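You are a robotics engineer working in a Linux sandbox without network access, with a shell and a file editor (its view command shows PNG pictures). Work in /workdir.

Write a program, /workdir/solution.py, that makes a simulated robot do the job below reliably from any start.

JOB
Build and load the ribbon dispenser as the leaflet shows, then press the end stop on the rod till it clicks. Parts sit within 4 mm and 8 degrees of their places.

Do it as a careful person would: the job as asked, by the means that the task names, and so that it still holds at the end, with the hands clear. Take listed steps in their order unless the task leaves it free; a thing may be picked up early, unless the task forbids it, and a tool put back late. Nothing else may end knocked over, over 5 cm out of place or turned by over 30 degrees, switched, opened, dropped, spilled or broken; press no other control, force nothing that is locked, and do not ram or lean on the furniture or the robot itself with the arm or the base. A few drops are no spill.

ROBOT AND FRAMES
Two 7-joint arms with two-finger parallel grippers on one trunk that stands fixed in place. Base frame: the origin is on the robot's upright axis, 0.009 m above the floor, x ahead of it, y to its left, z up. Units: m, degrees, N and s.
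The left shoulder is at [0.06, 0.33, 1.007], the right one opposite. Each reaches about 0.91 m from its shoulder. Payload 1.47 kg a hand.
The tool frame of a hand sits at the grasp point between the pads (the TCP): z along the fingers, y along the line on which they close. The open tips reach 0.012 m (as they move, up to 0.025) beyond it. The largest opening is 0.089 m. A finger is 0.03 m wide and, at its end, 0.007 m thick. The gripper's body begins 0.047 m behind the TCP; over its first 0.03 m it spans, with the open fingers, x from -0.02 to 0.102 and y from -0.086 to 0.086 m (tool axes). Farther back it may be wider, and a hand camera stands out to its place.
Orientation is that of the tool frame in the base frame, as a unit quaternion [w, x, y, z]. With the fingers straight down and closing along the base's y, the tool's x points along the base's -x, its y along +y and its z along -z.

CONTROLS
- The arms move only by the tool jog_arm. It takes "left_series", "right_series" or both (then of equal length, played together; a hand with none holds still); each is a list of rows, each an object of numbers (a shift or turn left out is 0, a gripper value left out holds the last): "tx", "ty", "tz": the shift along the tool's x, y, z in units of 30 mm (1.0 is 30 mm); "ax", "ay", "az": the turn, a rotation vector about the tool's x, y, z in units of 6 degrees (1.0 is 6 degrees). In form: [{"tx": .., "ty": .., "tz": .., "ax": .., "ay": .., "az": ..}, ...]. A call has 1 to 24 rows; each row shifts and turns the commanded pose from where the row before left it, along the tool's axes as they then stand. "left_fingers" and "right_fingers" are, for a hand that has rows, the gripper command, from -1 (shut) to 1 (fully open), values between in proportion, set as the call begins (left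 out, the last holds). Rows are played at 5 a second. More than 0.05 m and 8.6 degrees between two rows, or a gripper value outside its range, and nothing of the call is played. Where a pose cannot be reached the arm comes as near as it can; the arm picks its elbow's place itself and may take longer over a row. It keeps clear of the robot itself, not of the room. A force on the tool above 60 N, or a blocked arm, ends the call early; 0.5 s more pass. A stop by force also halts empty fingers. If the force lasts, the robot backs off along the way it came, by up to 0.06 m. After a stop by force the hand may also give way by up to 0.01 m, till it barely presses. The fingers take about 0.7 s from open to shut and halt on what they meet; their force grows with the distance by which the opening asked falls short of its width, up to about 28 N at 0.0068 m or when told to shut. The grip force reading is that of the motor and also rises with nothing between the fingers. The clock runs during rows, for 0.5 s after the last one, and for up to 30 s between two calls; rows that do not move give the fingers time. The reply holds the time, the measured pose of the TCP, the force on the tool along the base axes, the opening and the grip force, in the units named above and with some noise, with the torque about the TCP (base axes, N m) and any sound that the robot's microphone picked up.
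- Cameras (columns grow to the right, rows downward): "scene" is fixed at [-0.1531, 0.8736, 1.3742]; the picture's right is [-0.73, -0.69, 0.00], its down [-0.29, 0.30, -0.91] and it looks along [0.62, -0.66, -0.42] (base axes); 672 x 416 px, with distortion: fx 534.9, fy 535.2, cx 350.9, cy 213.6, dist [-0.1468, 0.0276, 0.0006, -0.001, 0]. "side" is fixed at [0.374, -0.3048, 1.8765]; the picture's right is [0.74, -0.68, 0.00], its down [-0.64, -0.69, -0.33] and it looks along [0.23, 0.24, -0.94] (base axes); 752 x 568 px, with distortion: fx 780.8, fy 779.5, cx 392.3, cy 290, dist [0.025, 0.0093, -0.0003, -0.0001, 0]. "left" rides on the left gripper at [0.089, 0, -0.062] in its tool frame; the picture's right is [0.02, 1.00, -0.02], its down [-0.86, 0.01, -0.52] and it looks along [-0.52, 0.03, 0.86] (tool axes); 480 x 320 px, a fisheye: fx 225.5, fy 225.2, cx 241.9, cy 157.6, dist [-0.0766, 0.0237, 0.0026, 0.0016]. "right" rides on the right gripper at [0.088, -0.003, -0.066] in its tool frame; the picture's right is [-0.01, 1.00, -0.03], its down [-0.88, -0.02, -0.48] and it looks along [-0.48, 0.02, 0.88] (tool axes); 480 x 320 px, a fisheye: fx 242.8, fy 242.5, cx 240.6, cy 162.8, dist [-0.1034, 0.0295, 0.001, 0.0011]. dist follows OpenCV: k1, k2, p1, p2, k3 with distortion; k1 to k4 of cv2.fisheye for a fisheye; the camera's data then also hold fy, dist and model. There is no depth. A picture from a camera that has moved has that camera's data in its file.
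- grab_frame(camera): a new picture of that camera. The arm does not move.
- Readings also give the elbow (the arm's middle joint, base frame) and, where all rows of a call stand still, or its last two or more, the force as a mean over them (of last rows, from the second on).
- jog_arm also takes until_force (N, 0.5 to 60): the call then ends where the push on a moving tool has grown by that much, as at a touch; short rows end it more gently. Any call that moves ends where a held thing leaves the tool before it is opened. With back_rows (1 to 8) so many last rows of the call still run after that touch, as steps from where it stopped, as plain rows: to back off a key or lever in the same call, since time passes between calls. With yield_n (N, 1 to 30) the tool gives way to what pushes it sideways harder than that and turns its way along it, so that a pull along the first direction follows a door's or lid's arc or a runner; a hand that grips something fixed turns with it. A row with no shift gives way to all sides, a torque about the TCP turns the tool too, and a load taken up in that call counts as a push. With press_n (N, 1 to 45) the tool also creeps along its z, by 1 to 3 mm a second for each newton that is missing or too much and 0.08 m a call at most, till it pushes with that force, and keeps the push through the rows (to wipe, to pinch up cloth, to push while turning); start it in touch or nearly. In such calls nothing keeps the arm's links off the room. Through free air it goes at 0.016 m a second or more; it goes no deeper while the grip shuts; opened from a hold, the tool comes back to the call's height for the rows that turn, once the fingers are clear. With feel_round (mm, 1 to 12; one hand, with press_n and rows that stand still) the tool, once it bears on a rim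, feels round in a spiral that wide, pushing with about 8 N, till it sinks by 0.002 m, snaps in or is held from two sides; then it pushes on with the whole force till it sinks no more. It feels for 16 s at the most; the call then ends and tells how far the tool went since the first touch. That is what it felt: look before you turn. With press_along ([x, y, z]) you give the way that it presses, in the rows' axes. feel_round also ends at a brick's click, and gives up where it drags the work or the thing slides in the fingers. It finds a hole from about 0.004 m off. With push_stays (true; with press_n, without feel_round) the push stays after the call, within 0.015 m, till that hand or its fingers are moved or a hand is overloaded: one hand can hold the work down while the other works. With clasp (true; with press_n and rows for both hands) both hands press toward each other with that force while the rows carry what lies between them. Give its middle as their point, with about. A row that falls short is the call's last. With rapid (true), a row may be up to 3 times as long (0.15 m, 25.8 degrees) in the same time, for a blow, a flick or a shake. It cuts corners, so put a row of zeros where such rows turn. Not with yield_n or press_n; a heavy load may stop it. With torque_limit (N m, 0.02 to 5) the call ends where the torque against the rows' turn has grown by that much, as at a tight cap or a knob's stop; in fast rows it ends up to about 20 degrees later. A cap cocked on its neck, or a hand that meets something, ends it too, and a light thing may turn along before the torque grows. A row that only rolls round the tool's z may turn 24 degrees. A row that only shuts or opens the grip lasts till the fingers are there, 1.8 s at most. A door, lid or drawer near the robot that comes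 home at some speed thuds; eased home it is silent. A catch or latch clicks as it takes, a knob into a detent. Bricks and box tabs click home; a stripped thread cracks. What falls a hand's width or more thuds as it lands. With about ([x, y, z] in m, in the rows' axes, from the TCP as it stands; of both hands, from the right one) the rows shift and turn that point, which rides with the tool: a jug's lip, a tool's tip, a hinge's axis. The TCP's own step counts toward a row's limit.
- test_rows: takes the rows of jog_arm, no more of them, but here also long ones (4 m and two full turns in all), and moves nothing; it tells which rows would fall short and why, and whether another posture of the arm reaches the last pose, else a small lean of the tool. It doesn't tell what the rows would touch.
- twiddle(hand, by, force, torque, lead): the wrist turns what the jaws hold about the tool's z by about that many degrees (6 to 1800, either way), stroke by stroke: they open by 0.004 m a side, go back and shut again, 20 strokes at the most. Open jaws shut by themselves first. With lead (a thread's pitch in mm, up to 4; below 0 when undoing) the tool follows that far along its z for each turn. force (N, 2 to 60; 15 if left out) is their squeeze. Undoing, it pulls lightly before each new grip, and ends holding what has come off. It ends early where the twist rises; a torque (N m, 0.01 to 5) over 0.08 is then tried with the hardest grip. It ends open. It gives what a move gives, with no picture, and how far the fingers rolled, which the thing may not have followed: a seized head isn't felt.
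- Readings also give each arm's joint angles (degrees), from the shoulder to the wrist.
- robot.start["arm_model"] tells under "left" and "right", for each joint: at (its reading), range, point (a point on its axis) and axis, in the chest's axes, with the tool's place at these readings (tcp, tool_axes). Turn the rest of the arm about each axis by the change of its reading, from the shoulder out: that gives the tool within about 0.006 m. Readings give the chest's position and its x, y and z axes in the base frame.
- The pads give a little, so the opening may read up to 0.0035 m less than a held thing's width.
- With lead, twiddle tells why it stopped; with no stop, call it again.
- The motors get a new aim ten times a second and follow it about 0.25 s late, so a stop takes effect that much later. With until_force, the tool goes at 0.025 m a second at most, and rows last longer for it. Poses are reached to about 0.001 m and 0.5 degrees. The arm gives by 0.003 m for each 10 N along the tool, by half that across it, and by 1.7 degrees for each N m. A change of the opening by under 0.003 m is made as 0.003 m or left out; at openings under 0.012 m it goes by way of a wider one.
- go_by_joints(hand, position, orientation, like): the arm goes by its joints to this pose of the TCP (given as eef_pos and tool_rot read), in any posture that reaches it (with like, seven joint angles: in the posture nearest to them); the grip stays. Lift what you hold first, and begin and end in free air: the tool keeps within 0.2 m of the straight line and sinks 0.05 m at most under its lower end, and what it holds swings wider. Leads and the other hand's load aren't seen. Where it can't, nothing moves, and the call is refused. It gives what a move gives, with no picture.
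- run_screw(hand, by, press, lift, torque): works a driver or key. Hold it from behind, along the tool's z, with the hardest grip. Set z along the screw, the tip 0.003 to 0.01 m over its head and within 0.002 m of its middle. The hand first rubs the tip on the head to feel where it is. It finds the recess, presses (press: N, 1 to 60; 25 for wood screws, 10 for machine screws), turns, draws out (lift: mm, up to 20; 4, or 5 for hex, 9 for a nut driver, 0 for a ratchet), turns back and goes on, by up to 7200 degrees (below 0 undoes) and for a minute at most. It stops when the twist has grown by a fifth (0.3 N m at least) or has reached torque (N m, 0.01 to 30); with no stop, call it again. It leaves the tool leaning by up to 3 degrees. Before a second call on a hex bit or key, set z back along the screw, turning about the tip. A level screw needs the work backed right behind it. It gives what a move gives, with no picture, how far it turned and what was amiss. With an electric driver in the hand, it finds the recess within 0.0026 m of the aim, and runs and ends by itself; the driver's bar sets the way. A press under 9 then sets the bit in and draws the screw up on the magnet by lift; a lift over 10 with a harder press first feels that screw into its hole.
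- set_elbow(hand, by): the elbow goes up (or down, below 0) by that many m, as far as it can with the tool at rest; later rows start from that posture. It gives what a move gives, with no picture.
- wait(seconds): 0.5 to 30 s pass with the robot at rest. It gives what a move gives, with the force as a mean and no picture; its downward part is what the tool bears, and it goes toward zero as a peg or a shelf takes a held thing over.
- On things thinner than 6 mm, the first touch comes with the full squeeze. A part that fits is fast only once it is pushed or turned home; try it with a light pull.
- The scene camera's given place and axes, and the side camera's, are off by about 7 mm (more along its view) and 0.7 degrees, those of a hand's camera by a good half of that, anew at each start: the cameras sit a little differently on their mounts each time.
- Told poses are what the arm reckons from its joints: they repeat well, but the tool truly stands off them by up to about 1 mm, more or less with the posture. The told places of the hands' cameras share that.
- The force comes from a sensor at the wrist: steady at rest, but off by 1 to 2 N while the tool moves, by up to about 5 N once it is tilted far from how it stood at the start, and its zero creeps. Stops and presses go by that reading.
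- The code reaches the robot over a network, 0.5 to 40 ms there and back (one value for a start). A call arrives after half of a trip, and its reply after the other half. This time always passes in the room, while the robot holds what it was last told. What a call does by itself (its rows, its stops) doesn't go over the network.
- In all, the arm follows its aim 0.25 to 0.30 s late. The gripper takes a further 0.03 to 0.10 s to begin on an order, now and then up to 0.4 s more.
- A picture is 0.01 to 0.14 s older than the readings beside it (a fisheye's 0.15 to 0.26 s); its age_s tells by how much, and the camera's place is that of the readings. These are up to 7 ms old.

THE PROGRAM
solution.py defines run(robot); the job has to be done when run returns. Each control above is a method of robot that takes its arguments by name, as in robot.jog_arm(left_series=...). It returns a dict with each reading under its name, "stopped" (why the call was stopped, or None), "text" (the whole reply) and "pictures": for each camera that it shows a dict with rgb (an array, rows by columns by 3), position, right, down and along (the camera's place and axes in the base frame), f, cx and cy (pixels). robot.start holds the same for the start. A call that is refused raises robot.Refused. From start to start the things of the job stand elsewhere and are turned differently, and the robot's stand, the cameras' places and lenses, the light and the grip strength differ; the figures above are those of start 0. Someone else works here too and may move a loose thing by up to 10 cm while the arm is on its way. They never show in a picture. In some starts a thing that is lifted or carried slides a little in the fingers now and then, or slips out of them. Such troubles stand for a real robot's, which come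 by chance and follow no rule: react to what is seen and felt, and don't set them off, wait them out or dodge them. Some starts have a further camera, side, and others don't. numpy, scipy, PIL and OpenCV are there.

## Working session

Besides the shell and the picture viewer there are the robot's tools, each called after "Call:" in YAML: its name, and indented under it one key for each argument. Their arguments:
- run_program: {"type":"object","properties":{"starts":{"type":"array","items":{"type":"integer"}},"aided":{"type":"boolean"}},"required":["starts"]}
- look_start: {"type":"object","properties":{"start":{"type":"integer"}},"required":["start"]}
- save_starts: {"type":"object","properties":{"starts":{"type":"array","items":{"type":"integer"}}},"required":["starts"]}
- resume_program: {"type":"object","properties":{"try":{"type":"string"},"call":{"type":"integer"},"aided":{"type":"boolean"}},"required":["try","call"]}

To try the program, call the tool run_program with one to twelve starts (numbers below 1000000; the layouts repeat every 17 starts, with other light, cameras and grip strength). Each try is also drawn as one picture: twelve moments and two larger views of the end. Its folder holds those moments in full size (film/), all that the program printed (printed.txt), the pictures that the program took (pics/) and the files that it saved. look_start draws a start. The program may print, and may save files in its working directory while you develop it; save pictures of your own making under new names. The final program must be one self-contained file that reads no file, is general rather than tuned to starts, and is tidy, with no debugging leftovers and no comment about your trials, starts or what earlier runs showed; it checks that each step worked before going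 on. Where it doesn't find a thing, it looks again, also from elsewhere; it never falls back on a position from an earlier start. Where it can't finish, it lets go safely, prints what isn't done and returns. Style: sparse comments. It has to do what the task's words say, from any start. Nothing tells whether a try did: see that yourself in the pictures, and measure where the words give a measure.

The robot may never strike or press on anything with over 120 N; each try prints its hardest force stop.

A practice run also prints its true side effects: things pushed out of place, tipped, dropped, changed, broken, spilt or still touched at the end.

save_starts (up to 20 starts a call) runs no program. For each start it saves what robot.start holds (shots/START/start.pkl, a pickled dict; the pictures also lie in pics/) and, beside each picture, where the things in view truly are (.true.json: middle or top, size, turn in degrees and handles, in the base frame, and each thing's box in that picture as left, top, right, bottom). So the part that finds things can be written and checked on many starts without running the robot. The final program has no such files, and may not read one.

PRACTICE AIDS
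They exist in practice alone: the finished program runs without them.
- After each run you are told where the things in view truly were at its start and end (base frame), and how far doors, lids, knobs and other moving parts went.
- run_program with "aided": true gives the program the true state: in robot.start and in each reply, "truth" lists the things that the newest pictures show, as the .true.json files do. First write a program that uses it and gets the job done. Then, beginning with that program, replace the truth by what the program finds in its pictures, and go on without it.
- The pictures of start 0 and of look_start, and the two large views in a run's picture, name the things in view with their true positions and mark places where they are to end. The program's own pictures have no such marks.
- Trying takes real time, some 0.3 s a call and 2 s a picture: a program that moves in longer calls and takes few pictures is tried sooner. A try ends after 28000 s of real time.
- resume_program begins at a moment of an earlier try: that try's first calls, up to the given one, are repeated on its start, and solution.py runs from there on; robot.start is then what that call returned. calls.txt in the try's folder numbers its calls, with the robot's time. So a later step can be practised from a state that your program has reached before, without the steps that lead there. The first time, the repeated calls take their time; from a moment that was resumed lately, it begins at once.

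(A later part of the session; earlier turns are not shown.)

Call:
run_program:
  starts: [20,21,22,23,24,25,26,27,28,29,32,35]
  aided: true

```text
start 20: the program ran to its end; ended at 74 s after 49 calls; force stops 0; side effects: none; picture: runs/012_start20/film.png
truly, at the start (base frame, m): dispenser base middle [0.661, 0.165, 0.749], turned -27.0 degrees; red ribbon reel middle [0.694, 0.415, 0.752], turned 84.0 degrees; orange ribbon reel middle [0.704, 0.313, 0.753], turned -175.0 degrees; green ribbon reel middle [0.699, 0.364, 0.753], turned 118.0 degrees; purple ribbon reel middle [0.597, 0.353, 0.754], turned -88.0 degrees; blue ribbon reel middle [0.592, 0.404, 0.753], turned -77.0 degrees; yellow ribbon reel middle [0.602, 0.302, 0.753], turned -175.0 degrees; divider middle [0.733, -0.127, 0.747], turned 85.0 degrees; divider middle [0.732, -0.173, 0.747], turned 85.0 degrees; divider middle [0.728, -0.215, 0.747], turned 83.0 degrees; divider middle [0.716, -0.248, 0.747], turned 75.0 degrees; divider middle [0.713, -0.298, 0.747], turned 97.0 degrees; dispenser rod middle [0.658, -0.224, 0.742], turned -16.0 degrees; end stop middle [0.611, -0.156, 0.739], turned 175.0 degrees; divider tray middle [0.672, -0.225, 0.732], turned -94.0 degrees
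truly, at the end (base frame, m): dispenser base middle [0.661, 0.165, 0.749], turned -27.0 degrees; red ribbon reel middle [0.694, 0.417, 0.752], turned -96.0 degrees; orange ribbon reel middle [0.704, 0.313, 0.753], turned -174.0 degrees; green ribbon reel middle [0.699, 0.364, 0.753], turned 117.0 degrees; purple ribbon reel middle [0.589, 0.334, 0.745], turned 57.0 degrees; blue ribbon reel middle [0.592, 0.404, 0.753], turned -85.0 degrees; yellow ribbon reel middle [0.602, 0.302, 0.753], turned -1.0 degrees; divider middle [0.733, -0.127, 0.747], turned 85.0 degrees; divider middle [0.732, -0.173, 0.747], turned 85.0 degrees; divider middle [0.728, -0.215, 0.747], turned 83.0 degrees; divider middle [0.716, -0.248, 0.747], turned 75.0 degrees; divider middle [0.713, -0.298, 0.747], turned 97.0 degrees; dispenser rod middle [0.658, -0.224, 0.742], turned -16.0 degrees; end stop middle [0.611, -0.156, 0.739], turned 175.0 degrees; dispenser leaflet middle [0.983, 0.04, 0.855], turned -87.0 degrees; reel tray middle [0.648, 0.358, 0.733], turned -84.0 degrees

start 21: the program ran to its end; ended at 76 s after 49 calls; force stops 0; side effects: none; picture: runs/012_start21/film.png
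truly, at the start (base frame, m): dispenser base middle [0.724, -0.052, 0.738], turned 57.0 degrees; blue ribbon reel middle [0.763, 0.134, 0.742], turned -10.0 degrees; orange ribbon reel middle [0.658, 0.142, 0.741], turned 41.0 degrees; purple ribbon reel middle [0.771, 0.239, 0.742], turned 46.0 degrees; yellow ribbon reel middle [0.666, 0.247, 0.742], turned 52.0 degrees; red ribbon reel middle [0.767, 0.187, 0.741], turned 51.0 degrees; green ribbon reel middle [0.662, 0.195, 0.742], turned -8.0 degrees; divider middle [0.698, -0.297, 0.736], turned 89.0 degrees; divider middle [0.675, -0.372, 0.736], turned 97.0 degrees; divider middle [0.696, -0.399, 0.736], turned 88.0 degrees; divider middle [0.698, -0.427, 0.736], turned 73.0 degrees; divider middle [0.697, -0.505, 0.736], turned 101.0 degrees; dispenser rod middle [0.619, -0.396, 0.73], turned 16.0 degrees; end stop middle [0.569, -0.326, 0.727], turned 178.0 degrees; note card middle [0.492, 0.861, 0.75], turned -3.0 degrees; powdered card middle [0.605, 0.841, 0.75], turned -12.0 degrees
truly, at the end (base frame, m): dispenser base middle [0.724, -0.052, 0.738], turned 57.0 degrees; blue ribbon reel middle [0.764, 0.134, 0.742], turned -4.0 degrees; orange ribbon reel middle [0.684, 0.129, 0.734], turned -159.0 degrees; purple ribbon reel middle [0.772, 0.239, 0.742], turned 75.0 degrees; yellow ribbon reel middle [0.667, 0.239, 0.742], turned 104.0 degrees; red ribbon reel middle [0.768, 0.186, 0.741], turned 14.0 degrees; green ribbon reel middle [0.662, 0.194, 0.742], turned -4.0 degrees; divider middle [0.698, -0.297, 0.736], turned 89.0 degrees; divider middle [0.675, -0.372, 0.736], turned 97.0 degrees; divider middle [0.696, -0.399, 0.736], turned 88.0 degrees; divider middle [0.698, -0.427,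 0.736], turned 73.0 degrees; divider middle [0.697, -0.505, 0.736], turned 101.0 degrees; dispenser rod middle [0.619, -0.396, 0.73], turned 16.0 degrees; end stop middle [0.569, -0.326, 0.727], turned 178.0 degrees; dispenser leaflet middle [0.961, -0.213, 0.843], turned -93.0 degrees; divider tray middle [0.634, -0.396, 0.72], turned -92.0 degrees

start 22: the program ran to its end; ended at 75 s after 49 calls; force stops 0; side effects: none; picture: runs/012_start22/film.png
truly, at the start (base frame, m): dispenser base middle [0.683, 0.142, 0.755], turned -16.0 degrees; yellow ribbon reel middle [0.681, 0.347, 0.759], turned -106.0 degrees; orange ribbon reel middle [0.768, 0.266, 0.759], turned -111.0 degrees; green ribbon reel middle [0.783, 0.317, 0.758], turned 56.0 degrees; purple ribbon reel middle [0.666, 0.296, 0.758], turned 72.0 degrees; red ribbon reel middle [0.697, 0.398, 0.759], turned 22.0 degrees; blue ribbon reel middle [0.799, 0.368, 0.759], turned -133.0 degrees; divider middle [0.711, -0.192, 0.753], turned 67.0 degrees; divider middle [0.68, -0.252, 0.753], turned 64.0 degrees; divider middle [0.676, -0.274, 0.753], turned 67.0 degrees; divider middle [0.649, -0.328, 0.753], turned 76.0 degrees; divider middle [0.62, -0.372, 0.753], turned 79.0 degrees; dispenser rod middle [0.605, -0.244, 0.748], turned -82.0 degrees; end stop middle [0.582, -0.161, 0.745], turned 157.0 degrees; divider tray middle [0.618, -0.25, 0.737], turned -113.0 degrees
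truly, at the end (base frame, m): dispenser base middle [0.683, 0.142, 0.755], turned -16.0 degrees; yellow ribbon reel middle [0.685, 0.345, 0.759], turned -120.0 degrees; orange ribbon reel middle [0.771, 0.263, 0.759], turned -122.0 degrees; green ribbon reel middle [0.787, 0.314, 0.758], turned -125.0 degrees; purple ribbon reel middle [0.695, 0.276, 0.752], turned 157.0 degrees; red ribbon reel middle [0.7, 0.396, 0.759], turned 162.0 degrees; blue ribbon reel middle [0.802, 0.365, 0.759], turned 22.0 degrees; divider middle [0.711, -0.192, 0.753], turned 67.0 degrees; divider middle [0.68, -0.252, 0.753], turned 64.0 degrees; divider middle [0.676, -0.274, 0.753], turned 67.0 degrees; divider middle [0.649, -0.328, 0.753], turned 76.0 degrees; divider middle [0.62, -0.372, 0.753], turned 79.0 degrees; dispenser rod middle [0.605, -0.244, 0.748], turned -82.0 degrees; end stop middle [0.582, -0.161, 0.745], turned 157.0 degrees; dispenser leaflet middle [0.933, -0.069, 0.86], turned -95.0 degrees; divider tray middle [0.618, -0.25, 0.737], turned -113.0 degrees

start 23: the program ran to its end; ended at 73 s after 49 calls; force stops 0; side effects: none; picture: runs/012_start23/film.png
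truly, at the start (base frame, m): dispenser base middle [0.729, 0.123, 0.741], turned 110.0 degrees; red ribbon reel middle [0.711, 0.452, 0.745], turned 92.0 degrees; orange ribbon reel middle [0.728, 0.309, 0.744], turned -124.0 degrees; yellow ribbon reel middle [0.759, 0.349, 0.745], turned 141.0 degrees; green ribbon reel middle [0.679, 0.412, 0.745], turned 146.0 degrees; purple ribbon reel middle [0.791, 0.389, 0.744], turned -143.0 degrees; blue ribbon reel middle [0.648, 0.372, 0.745], turned 85.0 degrees; divider middle [0.677, -0.128, 0.739], turned 97.0 degrees; divider middle [0.675, -0.151, 0.739], turned 89.0 degrees; divider middle [0.689, -0.226, 0.739], turned 93.0 degrees; divider middle [0.691, -0.255, 0.739], turned 97.0 degrees; divider middle [0.695, -0.316, 0.739], turned 84.0 degrees; dispenser rod middle [0.606, -0.225, 0.73], turned 94.0 degrees; end stop middle [0.555, -0.163, 0.731], turned -173.0 degrees; divider tray middle [0.627, -0.22, 0.724], turned -83.0 degrees
truly, at the end (base frame, m): dispenser base middle [0.729, 0.123, 0.741], turned 110.0 degrees; red ribbon reel middle [0.711, 0.452, 0.745], turned 54.0 degrees; orange ribbon reel middle [0.728, 0.309, 0.744], turned 56.0 degrees; yellow ribbon reel middle [0.759, 0.349, 0.745], turned 142.0 degrees; green ribbon reel middle [0.679, 0.412, 0.745], turned 142.0 degrees; purple ribbon reel middle [0.791, 0.389, 0.744], turned 37.0 degrees; blue ribbon reel middle [0.651, 0.375, 0.744], turned 82.0 degrees; divider middle [0.677, -0.128, 0.739], turned 97.0 degrees; divider middle [0.675, -0.151, 0.739], turned 89.0 degrees; divider middle [0.689, -0.226, 0.739], turned 93.0 degrees; divider middle [0.691, -0.255, 0.739], turned 97.0 degrees; divider middle [0.695, -0.316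, 0.739], turned 84.0 degrees; dispenser rod middle [0.606, -0.225, 0.73], turned 94.0 degrees; end stop middle [0.555, -0.163, 0.731], turned -173.0 degrees; dispenser leaflet middle [0.993, 0.019, 0.847], turned -90.0 degrees; divider tray middle [0.627, -0.22, 0.724], turned -83.0 degrees

start 24: the program ran to its end; ended at 75 s after 49 calls; force stops 0; side effects: none; picture: runs/012_start24/film.png
truly, at the start (base frame, m): dispenser base middle [0.705, 0.093, 0.741], turned 9.0 degrees; blue ribbon reel middle [0.571, 0.263, 0.745], turned 11.0 degrees; orange ribbon reel middle [0.653, 0.394, 0.744], turned -175.0 degrees; purple ribbon reel middle [0.563, 0.367, 0.745], turned 4.0 degrees; yellow ribbon reel middle [0.567, 0.315, 0.744], turned 111.0 degrees; red ribbon reel middle [0.675, 0.271, 0.745], turned -49.0 degrees; green ribbon reel middle [0.671, 0.323, 0.745], turned 12.0 degrees; divider middle [0.715, -0.103, 0.738], turned 115.0 degrees; divider middle [0.741, -0.143, 0.738], turned 114.0 degrees; divider middle [0.744, -0.19, 0.738], turned 121.0 degrees; divider middle [0.76, -0.221, 0.738], turned 109.0 degrees; divider middle [0.801, -0.294, 0.738], turned 105.0 degrees; dispenser rod middle [0.696, -0.229, 0.733], turned -36.0 degrees; end stop middle [0.62, -0.192, 0.73], turned -155.0 degrees; reel tray middle [0.619, 0.319, 0.724], turned -85.0 degrees
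truly, at the end (base frame, m): dispenser base middle [0.705, 0.093, 0.741], turned 9.0 degrees; blue ribbon reel middle [0.571, 0.263, 0.745], turned 11.0 degrees; orange ribbon reel middle [0.653, 0.394, 0.744], turned -175.0 degrees; purple ribbon reel middle [0.563, 0.367, 0.745], turned 4.0 degrees; yellow ribbon reel middle [0.567, 0.315, 0.744], turned 111.0 degrees; red ribbon reel middle [0.675, 0.271, 0.745], turned -49.0 degrees; green ribbon reel middle [0.671, 0.323, 0.745], turned 12.0 degrees; divider middle [0.715, -0.103, 0.738], turned 115.0 degrees; divider middle [0.741, -0.143, 0.738], turned 114.0 degrees; divider middle [0.744, -0.19, 0.738], turned 121.0 degrees; divider middle [0.76, -0.221, 0.738], turned 109.0 degrees; divider middle [0.801, -0.294, 0.738], turned 105.0 degrees; dispenser rod middle [0.696, -0.229, 0.733], turned -36.0 degrees; end stop middle [0.62, -0.192, 0.73], turned -155.0 degrees; divider tray middle [0.709, -0.223, 0.723], turned -64.0 degrees; dispenser leaflet middle [0.947, 0.009, 0.846], turned -87.0 degrees

start 25: the program ran to its end; ended at 74 s after 49 calls; force stops 0; side effects: none; picture: runs/012_start25/film.png
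truly, at the start (base frame, m): dispenser base middle [0.672, -0.05, 0.742], turned 88.0 degrees; blue ribbon reel middle [0.634, 0.224, 0.745], turned 0.0 degrees; orange ribbon reel middle [0.736, 0.219, 0.745], turned -61.0 degrees; green ribbon reel middle [0.632, 0.173, 0.744], turned 76.0 degrees; yellow ribbon reel middle [0.733, 0.168, 0.746], turned -45.0 degrees; red ribbon reel middle [0.637, 0.275, 0.744], turned -74.0 degrees; purple ribbon reel middle [0.738, 0.27, 0.745], turned 1.0 degrees; divider middle [0.688, -0.264, 0.739], turned 85.0 degrees; divider middle [0.705, -0.292, 0.739], turned 85.0 degrees; divider middle [0.701, -0.347, 0.739], turned 85.0 degrees; divider middle [0.68, -0.391, 0.739], turned 71.0 degrees; divider middle [0.693, -0.419, 0.739], turned 85.0 degrees; dispenser rod middle [0.627, -0.328, 0.734], turned -65.0 degrees; end stop middle [0.582, -0.259, 0.731], turned 175.0 degrees; divider tray middle [0.641, -0.329, 0.724], turned -95.0 degrees; powdered card middle [0.555, 0.873, 0.755], turned -12.0 degrees
truly, at the end (base frame, m): dispenser base middle [0.672, -0.05, 0.742], turned 88.0 degrees; blue ribbon reel middle [0.635, 0.224, 0.745], turned -4.0 degrees; orange ribbon reel middle [0.736, 0.219, 0.745], turned -155.0 degrees; green ribbon reel middle [0.661, 0.162, 0.738], turned 162.0 degrees; yellow ribbon reel middle [0.734, 0.168, 0.746], turned -128.0 degrees; red ribbon reel middle [0.637, 0.275, 0.744], turned -74.0 degrees; purple ribbon reel middle [0.739, 0.27, 0.745], turned 176.0 degrees; divider middle [0.688, -0.264, 0.739], turned 85.0 degrees; divider middle [0.705, -0.292, 0.739], turned 85.0 degrees; divider middle [0.701, -0.347, 0.739], turned 85.0 degrees; divider middle [0.68, -0.391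, 0.739], turned 71.0 degrees; divider middle [0.693, -0.419, 0.739], turned 85.0 degrees; dispenser rod middle [0.627, -0.328, 0.734], turned -65.0 degrees; end stop middle [0.582, -0.259, 0.731], turned 175.0 degrees; dispenser leaflet middle [0.943, -0.077, 0.847], turned -90.0 degrees; divider tray middle [0.641, -0.329, 0.724], turned -95.0 degrees

start 26: the program ran to its end; ended at 73 s after 47 calls; force stops 0; side effects: none; picture: runs/012_start26/film.png
truly, at the start (base frame, m): dispenser base middle [0.72, -0.142, 0.752], turned 143.0 degrees; red ribbon reel middle [0.768, 0.133, 0.756], turned 156.0 degrees; orange ribbon reel middle [0.791, 0.032, 0.755], turned -144.0 degrees; yellow ribbon reel middle [0.664, 0.122, 0.755], turned -40.0 degrees; green ribbon reel middle [0.69, 0.009, 0.756], turned 12.0 degrees; purple ribbon reel middle [0.679, 0.06, 0.756], turned 12.0 degrees; blue ribbon reel middle [0.78, 0.083, 0.756], turned 13.0 degrees; divider middle [0.695, -0.453, 0.75], turned 56.0 degrees; divider middle [0.674, -0.513, 0.75], turned 56.0 degrees; divider middle [0.65, -0.549, 0.75], turned 56.0 degrees; divider middle [0.63, -0.573, 0.75], turned 55.0 degrees; divider middle [0.606, -0.599, 0.75], turned 61.0 degrees; dispenser rod middle [0.587, -0.508, 0.745], turned 162.0 degrees; end stop middle [0.58, -0.425, 0.742], turned 148.0 degrees; divider tray middle [0.599, -0.515, 0.735], turned -124.0 degrees; note card middle [0.592, 0.752, 0.765], turned -9.0 degrees
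truly, at the end (base frame, m): dispenser base middle [0.72, -0.142, 0.752], turned 143.0 degrees; red ribbon reel middle [0.768, 0.133, 0.756], turned 153.0 degrees; orange ribbon reel middle [0.791, 0.032, 0.755], turned 160.0 degrees; yellow ribbon reel middle [0.644, 0.115, 0.749], turned 23.0 degrees; green ribbon reel middle [0.69, 0.01, 0.756], turned 15.0 degrees; purple ribbon reel middle [0.679, 0.06, 0.756], turned 14.0 degrees; blue ribbon reel middle [0.78, 0.083, 0.756], turned 13.0 degrees; divider middle [0.695, -0.453, 0.75], turned 56.0 degrees; divider middle [0.674, -0.513, 0.75], turned 56.0 degrees; divider middle [0.65, -0.549, 0.75], turned 56.0 degrees; divider middle [0.63, -0.573, 0.75], turned 55.0 degrees; divider middle [0.606, -0.599, 0.75], turned 61.0 degrees; dispenser rod middle [0.587, -0.508, 0.745], turned 162.0 degrees; end stop middle [0.58, -0.425, 0.742], turned 148.0 degrees; dispenser leaflet middle [0.952, -0.356, 0.858], turned -97.0 degrees; divider tray middle [0.599, -0.515, 0.735], turned -124.0 degrees

start 27: the program ran to its end; ended at 72 s after 49 calls; force stops 0; side effects: none; picture: runs/012_start27/film.png
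truly, at the start (base frame, m): dispenser base middle [0.656, 0.296, 0.745], turned -174.0 degrees; yellow ribbon reel middle [0.527, 0.536, 0.749], turned 176.0 degrees; orange ribbon reel middle [0.621, 0.466, 0.749], turned 170.0 degrees; green ribbon reel middle [0.517, 0.461, 0.748], turned -12.0 degrees; purple ribbon reel middle [0.64, 0.569, 0.748], turned 146.0 degrees; red ribbon reel middle [0.63, 0.518, 0.749], turned 170.0 degrees; blue ribbon reel middle [0.536, 0.588, 0.749], turned 169.0 degrees; divider middle [0.725, 0.097, 0.742], turned 104.0 degrees; divider middle [0.751, 0.041, 0.742], turned 91.0 degrees; divider middle [0.76, 0.018, 0.742], turned 89.0 degrees; divider middle [0.758, -0.028, 0.742], turned 99.0 degrees; divider middle [0.743, -0.109, 0.742], turned 76.0 degrees; dispenser rod middle [0.676, -0.005, 0.737], turned -59.0 degrees; end stop middle [0.622, 0.06, 0.734], turned -178.0 degrees; reel tray middle [0.579, 0.527, 0.728], turned -100.0 degrees
truly, at the end (base frame, m): dispenser base middle [0.65, 0.319, 0.745], turned 170.0 degrees; yellow ribbon reel middle [0.527, 0.536, 0.749], turned 176.0 degrees; orange ribbon reel middle [0.621, 0.466, 0.749], turned 170.0 degrees; green ribbon reel middle [0.519, 0.461, 0.748], turned 165.0 degrees; purple ribbon reel middle [0.64, 0.569, 0.748], turned 147.0 degrees; red ribbon reel middle [0.63, 0.518, 0.749], turned 170.0 degrees; blue ribbon reel middle [0.536, 0.588, 0.749], turned 170.0 degrees; divider middle [0.725, 0.097, 0.742], turned 104.0 degrees; divider middle [0.751, 0.041, 0.742], turned 91.0 degrees; divider middle [0.76, 0.018, 0.742], turned 89.0 degrees; divider middle [0.758, -0.028, 0.742], turned 99.0 degrees; divider middle [0.743, -0.109, 0.742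], turned 76.0 degrees; dispenser rod middle [0.676, -0.005, 0.737], turned -59.0 degrees; end stop middle [0.622, 0.06, 0.734], turned -178.0 degrees; dispenser leaflet middle [0.913, 0.348, 0.85], turned -89.0 degrees; divider tray middle [0.69, -0.004, 0.727], turned -89.0 degrees

start 28: the program ran to its end; ended at 76 s after 49 calls; force stops 0; side effects: none; picture: runs/012_start28/film.png
truly, at the start (base frame, m): dispenser base middle [0.713, -0.028, 0.748], turned -5.0 degrees; green ribbon reel middle [0.777, 0.24, 0.752], turned 41.0 degrees; orange ribbon reel middle [0.657, 0.231, 0.752], turned -93.0 degrees; blue ribbon reel middle [0.756, 0.19, 0.752], turned -93.0 degrees; purple ribbon reel middle [0.736, 0.14, 0.751], turned -117.0 degrees; red ribbon reel middle [0.636, 0.181, 0.752], turned 87.0 degrees; yellow ribbon reel middle [0.677, 0.281, 0.752], turned 44.0 degrees; divider middle [0.723, -0.225, 0.746], turned 69.0 degrees; divider middle [0.697, -0.282, 0.746], turned 65.0 degrees; divider middle [0.678, -0.342, 0.746], turned 68.0 degrees; divider middle [0.659, -0.363, 0.746], turned 65.0 degrees; divider middle [0.612, -0.413, 0.746], turned 52.0 degrees; dispenser rod middle [0.607, -0.289, 0.74], turned -86.0 degrees; end stop middle [0.588, -0.204, 0.737], turned 153.0 degrees; divider tray middle [0.621, -0.295, 0.73], turned -115.0 degrees; note card middle [0.466, 0.887, 0.76], turned -5.0 degrees
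truly, at the end (base frame, m): dispenser base middle [0.703, -0.018, 0.748], turned -17.0 degrees; green ribbon reel middle [0.777, 0.24, 0.752], turned 43.0 degrees; orange ribbon reel middle [0.653, 0.223, 0.753], turned 58.0 degrees; blue ribbon reel middle [0.756, 0.19, 0.752], turned -22.0 degrees; purple ribbon reel middle [0.743, 0.154, 0.751], turned -117.0 degrees; red ribbon reel middle [0.636, 0.181, 0.751], turned 84.0 degrees; yellow ribbon reel middle [0.677, 0.281, 0.752], turned 46.0 degrees; divider middle [0.713, -0.227, 0.735], turned 63.0 degrees; divider middle [0.684, -0.285, 0.746], turned 63.0 degrees; divider middle [0.658, -0.353, 0.741], turned 63.0 degrees; divider middle [0.642, -0.367, 0.746], turned 63.0 degrees; divider middle [0.576, -0.395, 0.727], turned 114.0 degrees; dispenser rod middle [0.586, -0.284, 0.739], turned -44.0 degrees; end stop middle [0.577, -0.203, 0.737], turned 152.0 degrees; dispenser leaflet middle [0.962, -0.111, 0.852], turned -92.0 degrees; divider tray middle [0.606, -0.296, 0.73], turned -117.0 degrees

start 29: the program ran to its end; ended at 69 s after 47 calls; force stops 0; side effects: none; picture: runs/012_start29/film.png
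truly, at the start (base frame, m): dispenser base middle [0.665, -0.235, 0.739], turned -167.0 degrees; red ribbon reel middle [0.686, 0.161, 0.741], turned -112.0 degrees; orange ribbon reel middle [0.782, 0.126, 0.742], turned 147.0 degrees; blue ribbon reel middle [0.65, 0.065, 0.741], turned -98.0 degrees; green ribbon reel middle [0.765, 0.077, 0.742], turned 160.0 degrees; yellow ribbon reel middle [0.747, 0.029, 0.741], turned 62.0 degrees; purple ribbon reel middle [0.668, 0.113, 0.743], turned -175.0 degrees; divider middle [0.637, -0.4, 0.736], turned 124.0 degrees; divider middle [0.667, -0.468, 0.736], turned 104.0 degrees; divider middle [0.676, -0.516, 0.736], turned 111.0 degrees; divider middle [0.678, -0.552, 0.736], turned 94.0 degrees; divider middle [0.699, -0.577, 0.736], turned 107.0 degrees; dispenser rod middle [0.602, -0.518, 0.731], turned 5.0 degrees; end stop middle [0.533, -0.471, 0.728], turned -162.0 degrees; divider tray middle [0.616, -0.513, 0.721], turned -73.0 degrees; reel tray middle [0.716, 0.095, 0.722], turned -110.0 degrees
truly, at the end (base frame, m): dispenser base middle [0.665, -0.235, 0.739], turned -167.0 degrees; red ribbon reel middle [0.686, 0.161, 0.741], turned -112.0 degrees; orange ribbon reel middle [0.782, 0.126, 0.742], turned 147.0 degrees; blue ribbon reel middle [0.65, 0.065, 0.741], turned -98.0 degrees; green ribbon reel middle [0.765, 0.077, 0.742], turned 160.0 degrees; yellow ribbon reel middle [0.747, 0.029, 0.741], turned 62.0 degrees; purple ribbon reel middle [0.668, 0.113, 0.743], turned -175.0 degrees; divider middle [0.637, -0.4, 0.736], turned 124.0 degrees; divider middle [0.667, -0.468, 0.736], turned 104.0 degrees; divider middle [0.676, -0.516, 0.736], turned 111.0 degrees; divider middle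 [0.678, -0.552, 0.736], turned 94.0 degrees; divider middle [0.699, -0.577, 0.736], turned 107.0 degrees; dispenser rod middle [0.602, -0.518, 0.731], turned 5.0 degrees; end stop middle [0.533, -0.471, 0.728], turned -162.0 degrees; dispenser leaflet middle [0.958, -0.261, 0.844], turned -87.0 degrees; divider tray middle [0.616, -0.513, 0.721], turned -73.0 degrees

start 32: the program ran to its end; ended at 73 s after 49 calls; force stops 0; side effects: none; picture: runs/012_start32/film.png
truly, at the start (base frame, m): dispenser base middle [0.735, -0.127, 0.757], turned -139.0 degrees; red ribbon reel middle [0.659, 0.046, 0.76], turned -96.0 degrees; orange ribbon reel middle [0.774, 0.146, 0.761], turned 48.0 degrees; yellow ribbon reel middle [0.667, 0.153, 0.76], turned -89.0 degrees; green ribbon reel middle [0.767, 0.038, 0.761], turned -8.0 degrees; purple ribbon reel middle [0.663, 0.1, 0.761], turned -7.0 degrees; blue ribbon reel middle [0.77, 0.092, 0.761], turned 57.0 degrees; divider middle [0.709, -0.392, 0.755], turned 57.0 degrees; divider middle [0.695, -0.457, 0.755], turned 71.0 degrees; divider middle [0.689, -0.486, 0.755], turned 67.0 degrees; divider middle [0.653, -0.557, 0.755], turned 59.0 degrees; divider middle [0.64, -0.599, 0.755], turned 63.0 degrees; dispenser rod middle [0.607, -0.473, 0.749], turned -79.0 degrees; end stop middle [0.578, -0.391, 0.746], turned 160.0 degrees; note card middle [0.474, 0.793, 0.769], turned -6.0 degrees; divider tray middle [0.62, -0.478, 0.739], turned -109.0 degrees
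truly, at the end (base frame, m): dispenser base middle [0.744, -0.101, 0.757], turned -153.0 degrees; red ribbon reel middle [0.659, 0.055, 0.76], turned -89.0 degrees; orange ribbon reel middle [0.774, 0.146, 0.761], turned 33.0 degrees; yellow ribbon reel middle [0.667, 0.156, 0.76], turned -89.0 degrees; green ribbon reel middle [0.767, 0.038, 0.761], turned -7.0 degrees; purple ribbon reel middle [0.663, 0.1, 0.761], turned -4.0 degrees; blue ribbon reel middle [0.771, 0.092, 0.761], turned 54.0 degrees; divider middle [0.709, -0.392, 0.755], turned 57.0 degrees; divider middle [0.695, -0.457, 0.755], turned 71.0 degrees; divider middle [0.689, -0.486, 0.755], turned 67.0 degrees; divider middle [0.653, -0.557, 0.755], turned 59.0 degrees; divider middle [0.64, -0.599, 0.755], turned 63.0 degrees; dispenser rod middle [0.607, -0.473, 0.749], turned -79.0 degrees; end stop middle [0.578, -0.391, 0.746], turned 160.0 degrees; dispenser leaflet middle [0.95, -0.235, 0.861], turned -101.0 degrees; divider tray middle [0.62, -0.478, 0.739], turned -109.0 degrees

start 35: the program ran to its end; ended at 78 s after 49 calls; force stops 0; side effects: none; picture: runs/012_start35/film.png
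truly, at the start (base frame, m): dispenser base middle [0.743, 0.033, 0.746], turned -39.0 degrees; yellow ribbon reel middle [0.64, 0.248, 0.75], turned 169.0 degrees; orange ribbon reel middle [0.761, 0.331, 0.749], turned -91.0 degrees; green ribbon reel middle [0.659, 0.35, 0.749], turned -168.0 degrees; purple ribbon reel middle [0.741, 0.229, 0.749], turned 170.0 degrees; red ribbon reel middle [0.751, 0.28, 0.75], turned 169.0 degrees; blue ribbon reel middle [0.649, 0.299, 0.75], turned 166.0 degrees; divider middle [0.734, -0.235, 0.744], turned 93.0 degrees; divider middle [0.746, -0.274, 0.744], turned 94.0 degrees; divider middle [0.74, -0.325, 0.744], turned 86.0 degrees; divider middle [0.764, -0.346, 0.744], turned 98.0 degrees; divider middle [0.771, -0.389, 0.744], turned 98.0 degrees; dispenser rod middle [0.684, -0.314, 0.739], turned -156.0 degrees; end stop middle [0.623, -0.256, 0.736], turned -172.0 degrees
truly, at the end (base frame, m): dispenser base middle [0.743, 0.033, 0.746], turned -39.0 degrees; yellow ribbon reel middle [0.639, 0.24, 0.75], turned 109.0 degrees; orange ribbon reel middle [0.761, 0.335, 0.749], turned -93.0 degrees; green ribbon reel middle [0.659, 0.35, 0.749], turned -167.0 degrees; purple ribbon reel middle [0.741, 0.229, 0.749], turned 174.0 degrees; red ribbon reel middle [0.751, 0.28, 0.75], turned 169.0 degrees; blue ribbon reel middle [0.649, 0.299, 0.75], turned 169.0 degrees; divider middle [0.734, -0.235, 0.744], turned 93.0 degrees; divider middle [0.746, -0.274, 0.744], turned 94.0 degrees; divider middle [0.74, -0.325, 0.744], turned 86.0 degrees; divider middle [0.764, -0.346, 0.744], turned 98.0 degrees; divider middle [0.771, -0.389, 0.744], turned 98.0 degrees; dispenser rod middle [0.684, -0.314,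 0.739], turned -156.0 degrees; end stop middle [0.623, -0.256, 0.736], turned -172.0 degrees; dispenser leaflet middle [1.017, 0.04, 0.852], turned -92.0 degrees; divider tray middle [0.698, -0.312, 0.729], turned -82.0 degrees
```

```bash
cd /workdir; ls runs; df -h . | tail -1; free -g | head -2
```

```text
002_start0
003_start0
004_start14
005_start14
006_start14
007_start8
008_start13
009_start13
010_start13
011_start13
012_start20
012_start21
012_start22
012_start23
012_start24
012_start25
012_start26
012_start27
012_start28
012_start29
012_start32
012_start35
/dev/vda        252G  2.0G   80G   3% /
               total        used        free      shared  buff/cache   available
Mem:               3           0           3           0           0           3
```

```bash
cd /workdir; ls; ls dev runs; cat dev/base0.py
```

```text
dev
pics
runs
shots
solution.py
start0
v
dev:
ba0.py
base0.py
cam0.py
corr14.npy
kin.py
meas.py
mont.py
p1.py
p2.py
p3.py
sheet.py
tab.py

runs:
002_start0
003_start0
004_start14
005_start14
006_start14
007_start8
008_start13
009_start13
010_start13
011_start13
012_start20
012_start21
012_start22
012_start23
012_start24
012_start25
012_start26
012_start27
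012_start28
012_start29
012_start32
012_start35
import numpy as np, cv2, pickle, time
from scipy.spatial.transform import Rotation as Rot

def q2R(q): return Rot.from_quat([q[1],q[2],q[3],q[0]]).as_matrix()
def R2q(R):
    q=Rot.from_matrix(R).as_quat(); return [float(q[3]),float(q[0]),float(q[1]),float(q[2])]
def Rz(a): return Rot.from_euler('z',a,degrees=True).as_matrix()
def Ry(a): return Rot.from_euler('y',a,degrees=True).as_matrix()
def Rx(a): return Rot.from_euler('x',a,degrees=True).as_matrix()
DOWN=np.diag([-1.,1,-1])
def down(yaw,pitch=0): return Rz(yaw)@Ry(pitch)@DOWN
def wrap(a,p=360): return (a+p/2)%p-p/2
class Bot:
    def __init__(s,robot):
        s.r=robot; s.last=robot.start; s.shots=[]; s.truth={}
        s.note(robot.start); s.cmd={h:s.pose(h) for h in ('left','right')}
    def note(s,r):
        if 'time' in r: s.last=r
        if 'truth' in r and r['truth']:
            T=r['truth']
            s.rawtruth=T
    def pose(s,h): return np.array(s.last[h+'_eef_pos']),q2R(s.last[h+'_tool_rot'])
    def rows(s,h,p0,R0,p,R,step=0.04,turn=8):
        sy=0.33 if h=='left' else -0.33; sg=1 if h=='left' else -1
        az=lambda p:np.degrees(np.arctan2(p[1]-sy,p[0]-0.06))
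        q=Rot.from_matrix(R0.T@R).as_quat(); tw=wrap(np.degrees(2*np.arctan2(q[2],q[3])))
        j7=s.last[h+'_joint angles'][6]
        w0=p0-0.15*R0[:,2]; w1=p-0.15*R[:,2]
        tw=min((tw-360,tw,tw+360),key=lambda t:max(abs(j7+sg*(-t-az(w1)+az(w0))),185)+abs(t)*1e-3)
        sw=Rot.from_matrix(R0.T@R@Rz(-tw)).as_rotvec()
        n=max(1,int(np.ceil(max(np.linalg.norm(p-p0)/step,np.hypot(tw,np.degrees(np.linalg.norm(sw)))/turn))))
        Rs=[R0@Rot.from_rotvec(sw*i/n).as_matrix()@Rz(tw*i/n) for i in range(n+1)]
        out=[]
        for i in range(n):
            t=Rs[i].T@(p-p0)/n/0.03; a=np.degrees(Rot.from_matrix(Rs[i].T@Rs[i+1]).as_rotvec())/6
            out.append(dict(zip(('tx','ty','tz','ax','ay','az'),map(float,[*t,*a]))))
        return out
    def move(s,h,p=None,R=None,grip=None,step=0.04,turn=8,hold=0,**kw):
        p0,R0=s.cmd[h]
        p=p0 if p is None else np.array(p,float); R=R0 if R is None else R
        rows=s.rows(h,p0,R0,p,R,step,turn)+[{'tx':0.0}]*hold
        s.cmd[h]=p,R
        for i in range(0,len(rows),24):
            a={h+'_series':rows[i:i+24]}
            if grip is not None: a[h+'_fingers']=float(np.clip(grip/0.089*2-1,-1,1))
            s.note(s.r.jog_arm(**a,**kw))
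            if s.last['stopped']:
                d=(p-p0)/(np.linalg.norm(p-p0)+1e-9); s.cmd[h]=p0+d*(d@(s.pose(h)[0]-p0)),R
                break
        if 'press_n' in kw or 'yield_n' in kw: s.cmd[h]=s.pose(h)
        return s.last
    def snap(s,c,tag=''):
        r=s.r.grab_frame(camera=c); s.note(r)
        d=dict(r['pictures'][c]); d['cam']=c; d['tag']=tag; d['truth']=r.get('truth')
        d['read']={k:v for k,v in s.last.items() if k not in('pictures','text','truth')}
        s.shots.append(d); return d
    def save(s): pickle.dump(s.shots,open('shots.pkl','wb'))
def tool(yaw,tilt=0): return down(yaw+180,tilt)
def things(b,name): return [t for t in b.rawtruth if t['name']==name]
def look(b,h,c,yaw,tilt,dist,tag=''):
    R=tool(yaw,tilt)
    cam=np.array([0.089,0,-0.062]); al=np.array([-0.5,0,0.866])
    p=np.array(c)-R@(cam+al*dist)
    r=b.move(h,p,R,hold=2)
    print(len(b.shots),'want',p.round(3),'err',((r[h+'_eef_pos']-p)*1000).round(1),np.degrees(Rot.from_matrix(R.T@b.pose(h)[1]).as_rotvec()).round(1),np.round(r[h+'_joint angles']))
    return b.snap(h,tag)
def rz(a):
    c,s=np.cos(a),np.sin(a);o=np.zeros_like(c)
    return np.stack([c,-s,o,s,c,o,o,o,o+1],-1).reshape(np.shape(a)+(3,3))
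def ry(a):
    c,s=np.cos(a),np.sin(a);o=np.zeros_like(c)
    return np.stack([c,o,s,o,o+1,o,-s,o,c],-1).reshape(np.shape(a)+(3,3))
def ik(h,p,R):
    sg=-1 if h=='left' else 1
    S=np.array([0.06,-0.33*sg,1.007]);U=np.array([0.053,0,0.293]);F=np.array([-0.078,0,0.3425]);H=np.array([-0.076,0,0.247])
    a7=np.radians(np.arange(-170,171,2.))
    R6=R@rz(-a7-np.pi); v=p-R6@H-S
    u,f=np.linalg.norm(U),np.linalg.norm(F)
    c=((v**2).sum(1)-u*u-f*f)/(2*u*f)
    q4=np.arccos(np.clip(c,-1,1))+np.arctan2(U[0],U[2])-np.arctan2(F[0],F[2])
    v4=ry(-q4)@U+F; v6=np.einsum('nji,nj->ni',R6,v)
    s5=-v6[:,1]/v4[:,0]; a5=np.arcsin(np.clip(s5,-1,1))
    q6=np.arctan2(np.cos(a5)*v4[:,0],v4[:,2])-np.arctan2(v6[:,0],v6[:,2]); q6=(q6+np.pi)%(2*np.pi)-np.pi
    R3=R6@ry(-q6)@rz(-a5)@ry(-q4)
    a1=np.arctan2(R3[:,1,2],R3[:,0,2]);q2=np.arccos(R3[:,2,2]);a3=np.arctan2(R3[:,2,1],-R3[:,2,0])
    q=np.degrees(np.c_[a1*sg,q2,a3*sg,q4,a5*sg,q6,a7*sg])
    fl=abs(q[:,2])>100
    q[fl,0]=wrap(q[fl,0]+180);q[fl,1]*=-1;q[fl,2]=wrap(q[fl,2]+180)
    ok=(c<0.99)&(abs(s5)<0.98)&(q[:,5]>-88)&(abs(q[:,1])<110)
    if not ok.any(): return None
    cost=np.where(ok,R3[:,2,1]**2+0.3*a5**2+np.maximum(c-0.6,0)**2*5,1e9)
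    return q[np.argmin(cost)]
def goj(b,h,p,R):
    q=ik(h,np.array(p),R); t=b.last['time']
    r=b.r.go_by_joints(hand=h,position=[float(x) for x in p],orientation=R2q(R),like=[float(x) for x in q]); b.note(r); b.cmd[h]=np.array(p),R
def err(b,h,p,R): return ((b.pose(h)[0]-p)*1000).round(1),np.degrees(Rot.from_matrix(R.T@b.pose(h)[1]).as_rotvec()).round(2)
STD=('stopped','text','time','pictures','truth','chest position','chest axes')
def extra(r): return {k:v for k,v in r.items() if k not in STD and not k.startswith(('left_','right_','stopped')) and 'joints allow' not in k}
def st(b,h,tag=''):
    r=b.last; print(tag,r['time'],r[h+'_eef_pos'],'F',r[h+'_contact_force'],'T',r[h+'_torque'],'w',r[h+'_gripper_width'],r[h+'_grasp_force'],(r['stopped'] or '').replace('the force on the tool changed by as much as was asked; the commanded pose now lies on the row\'s line, as far along as the tool got','UF'),extra(r) or '')
```

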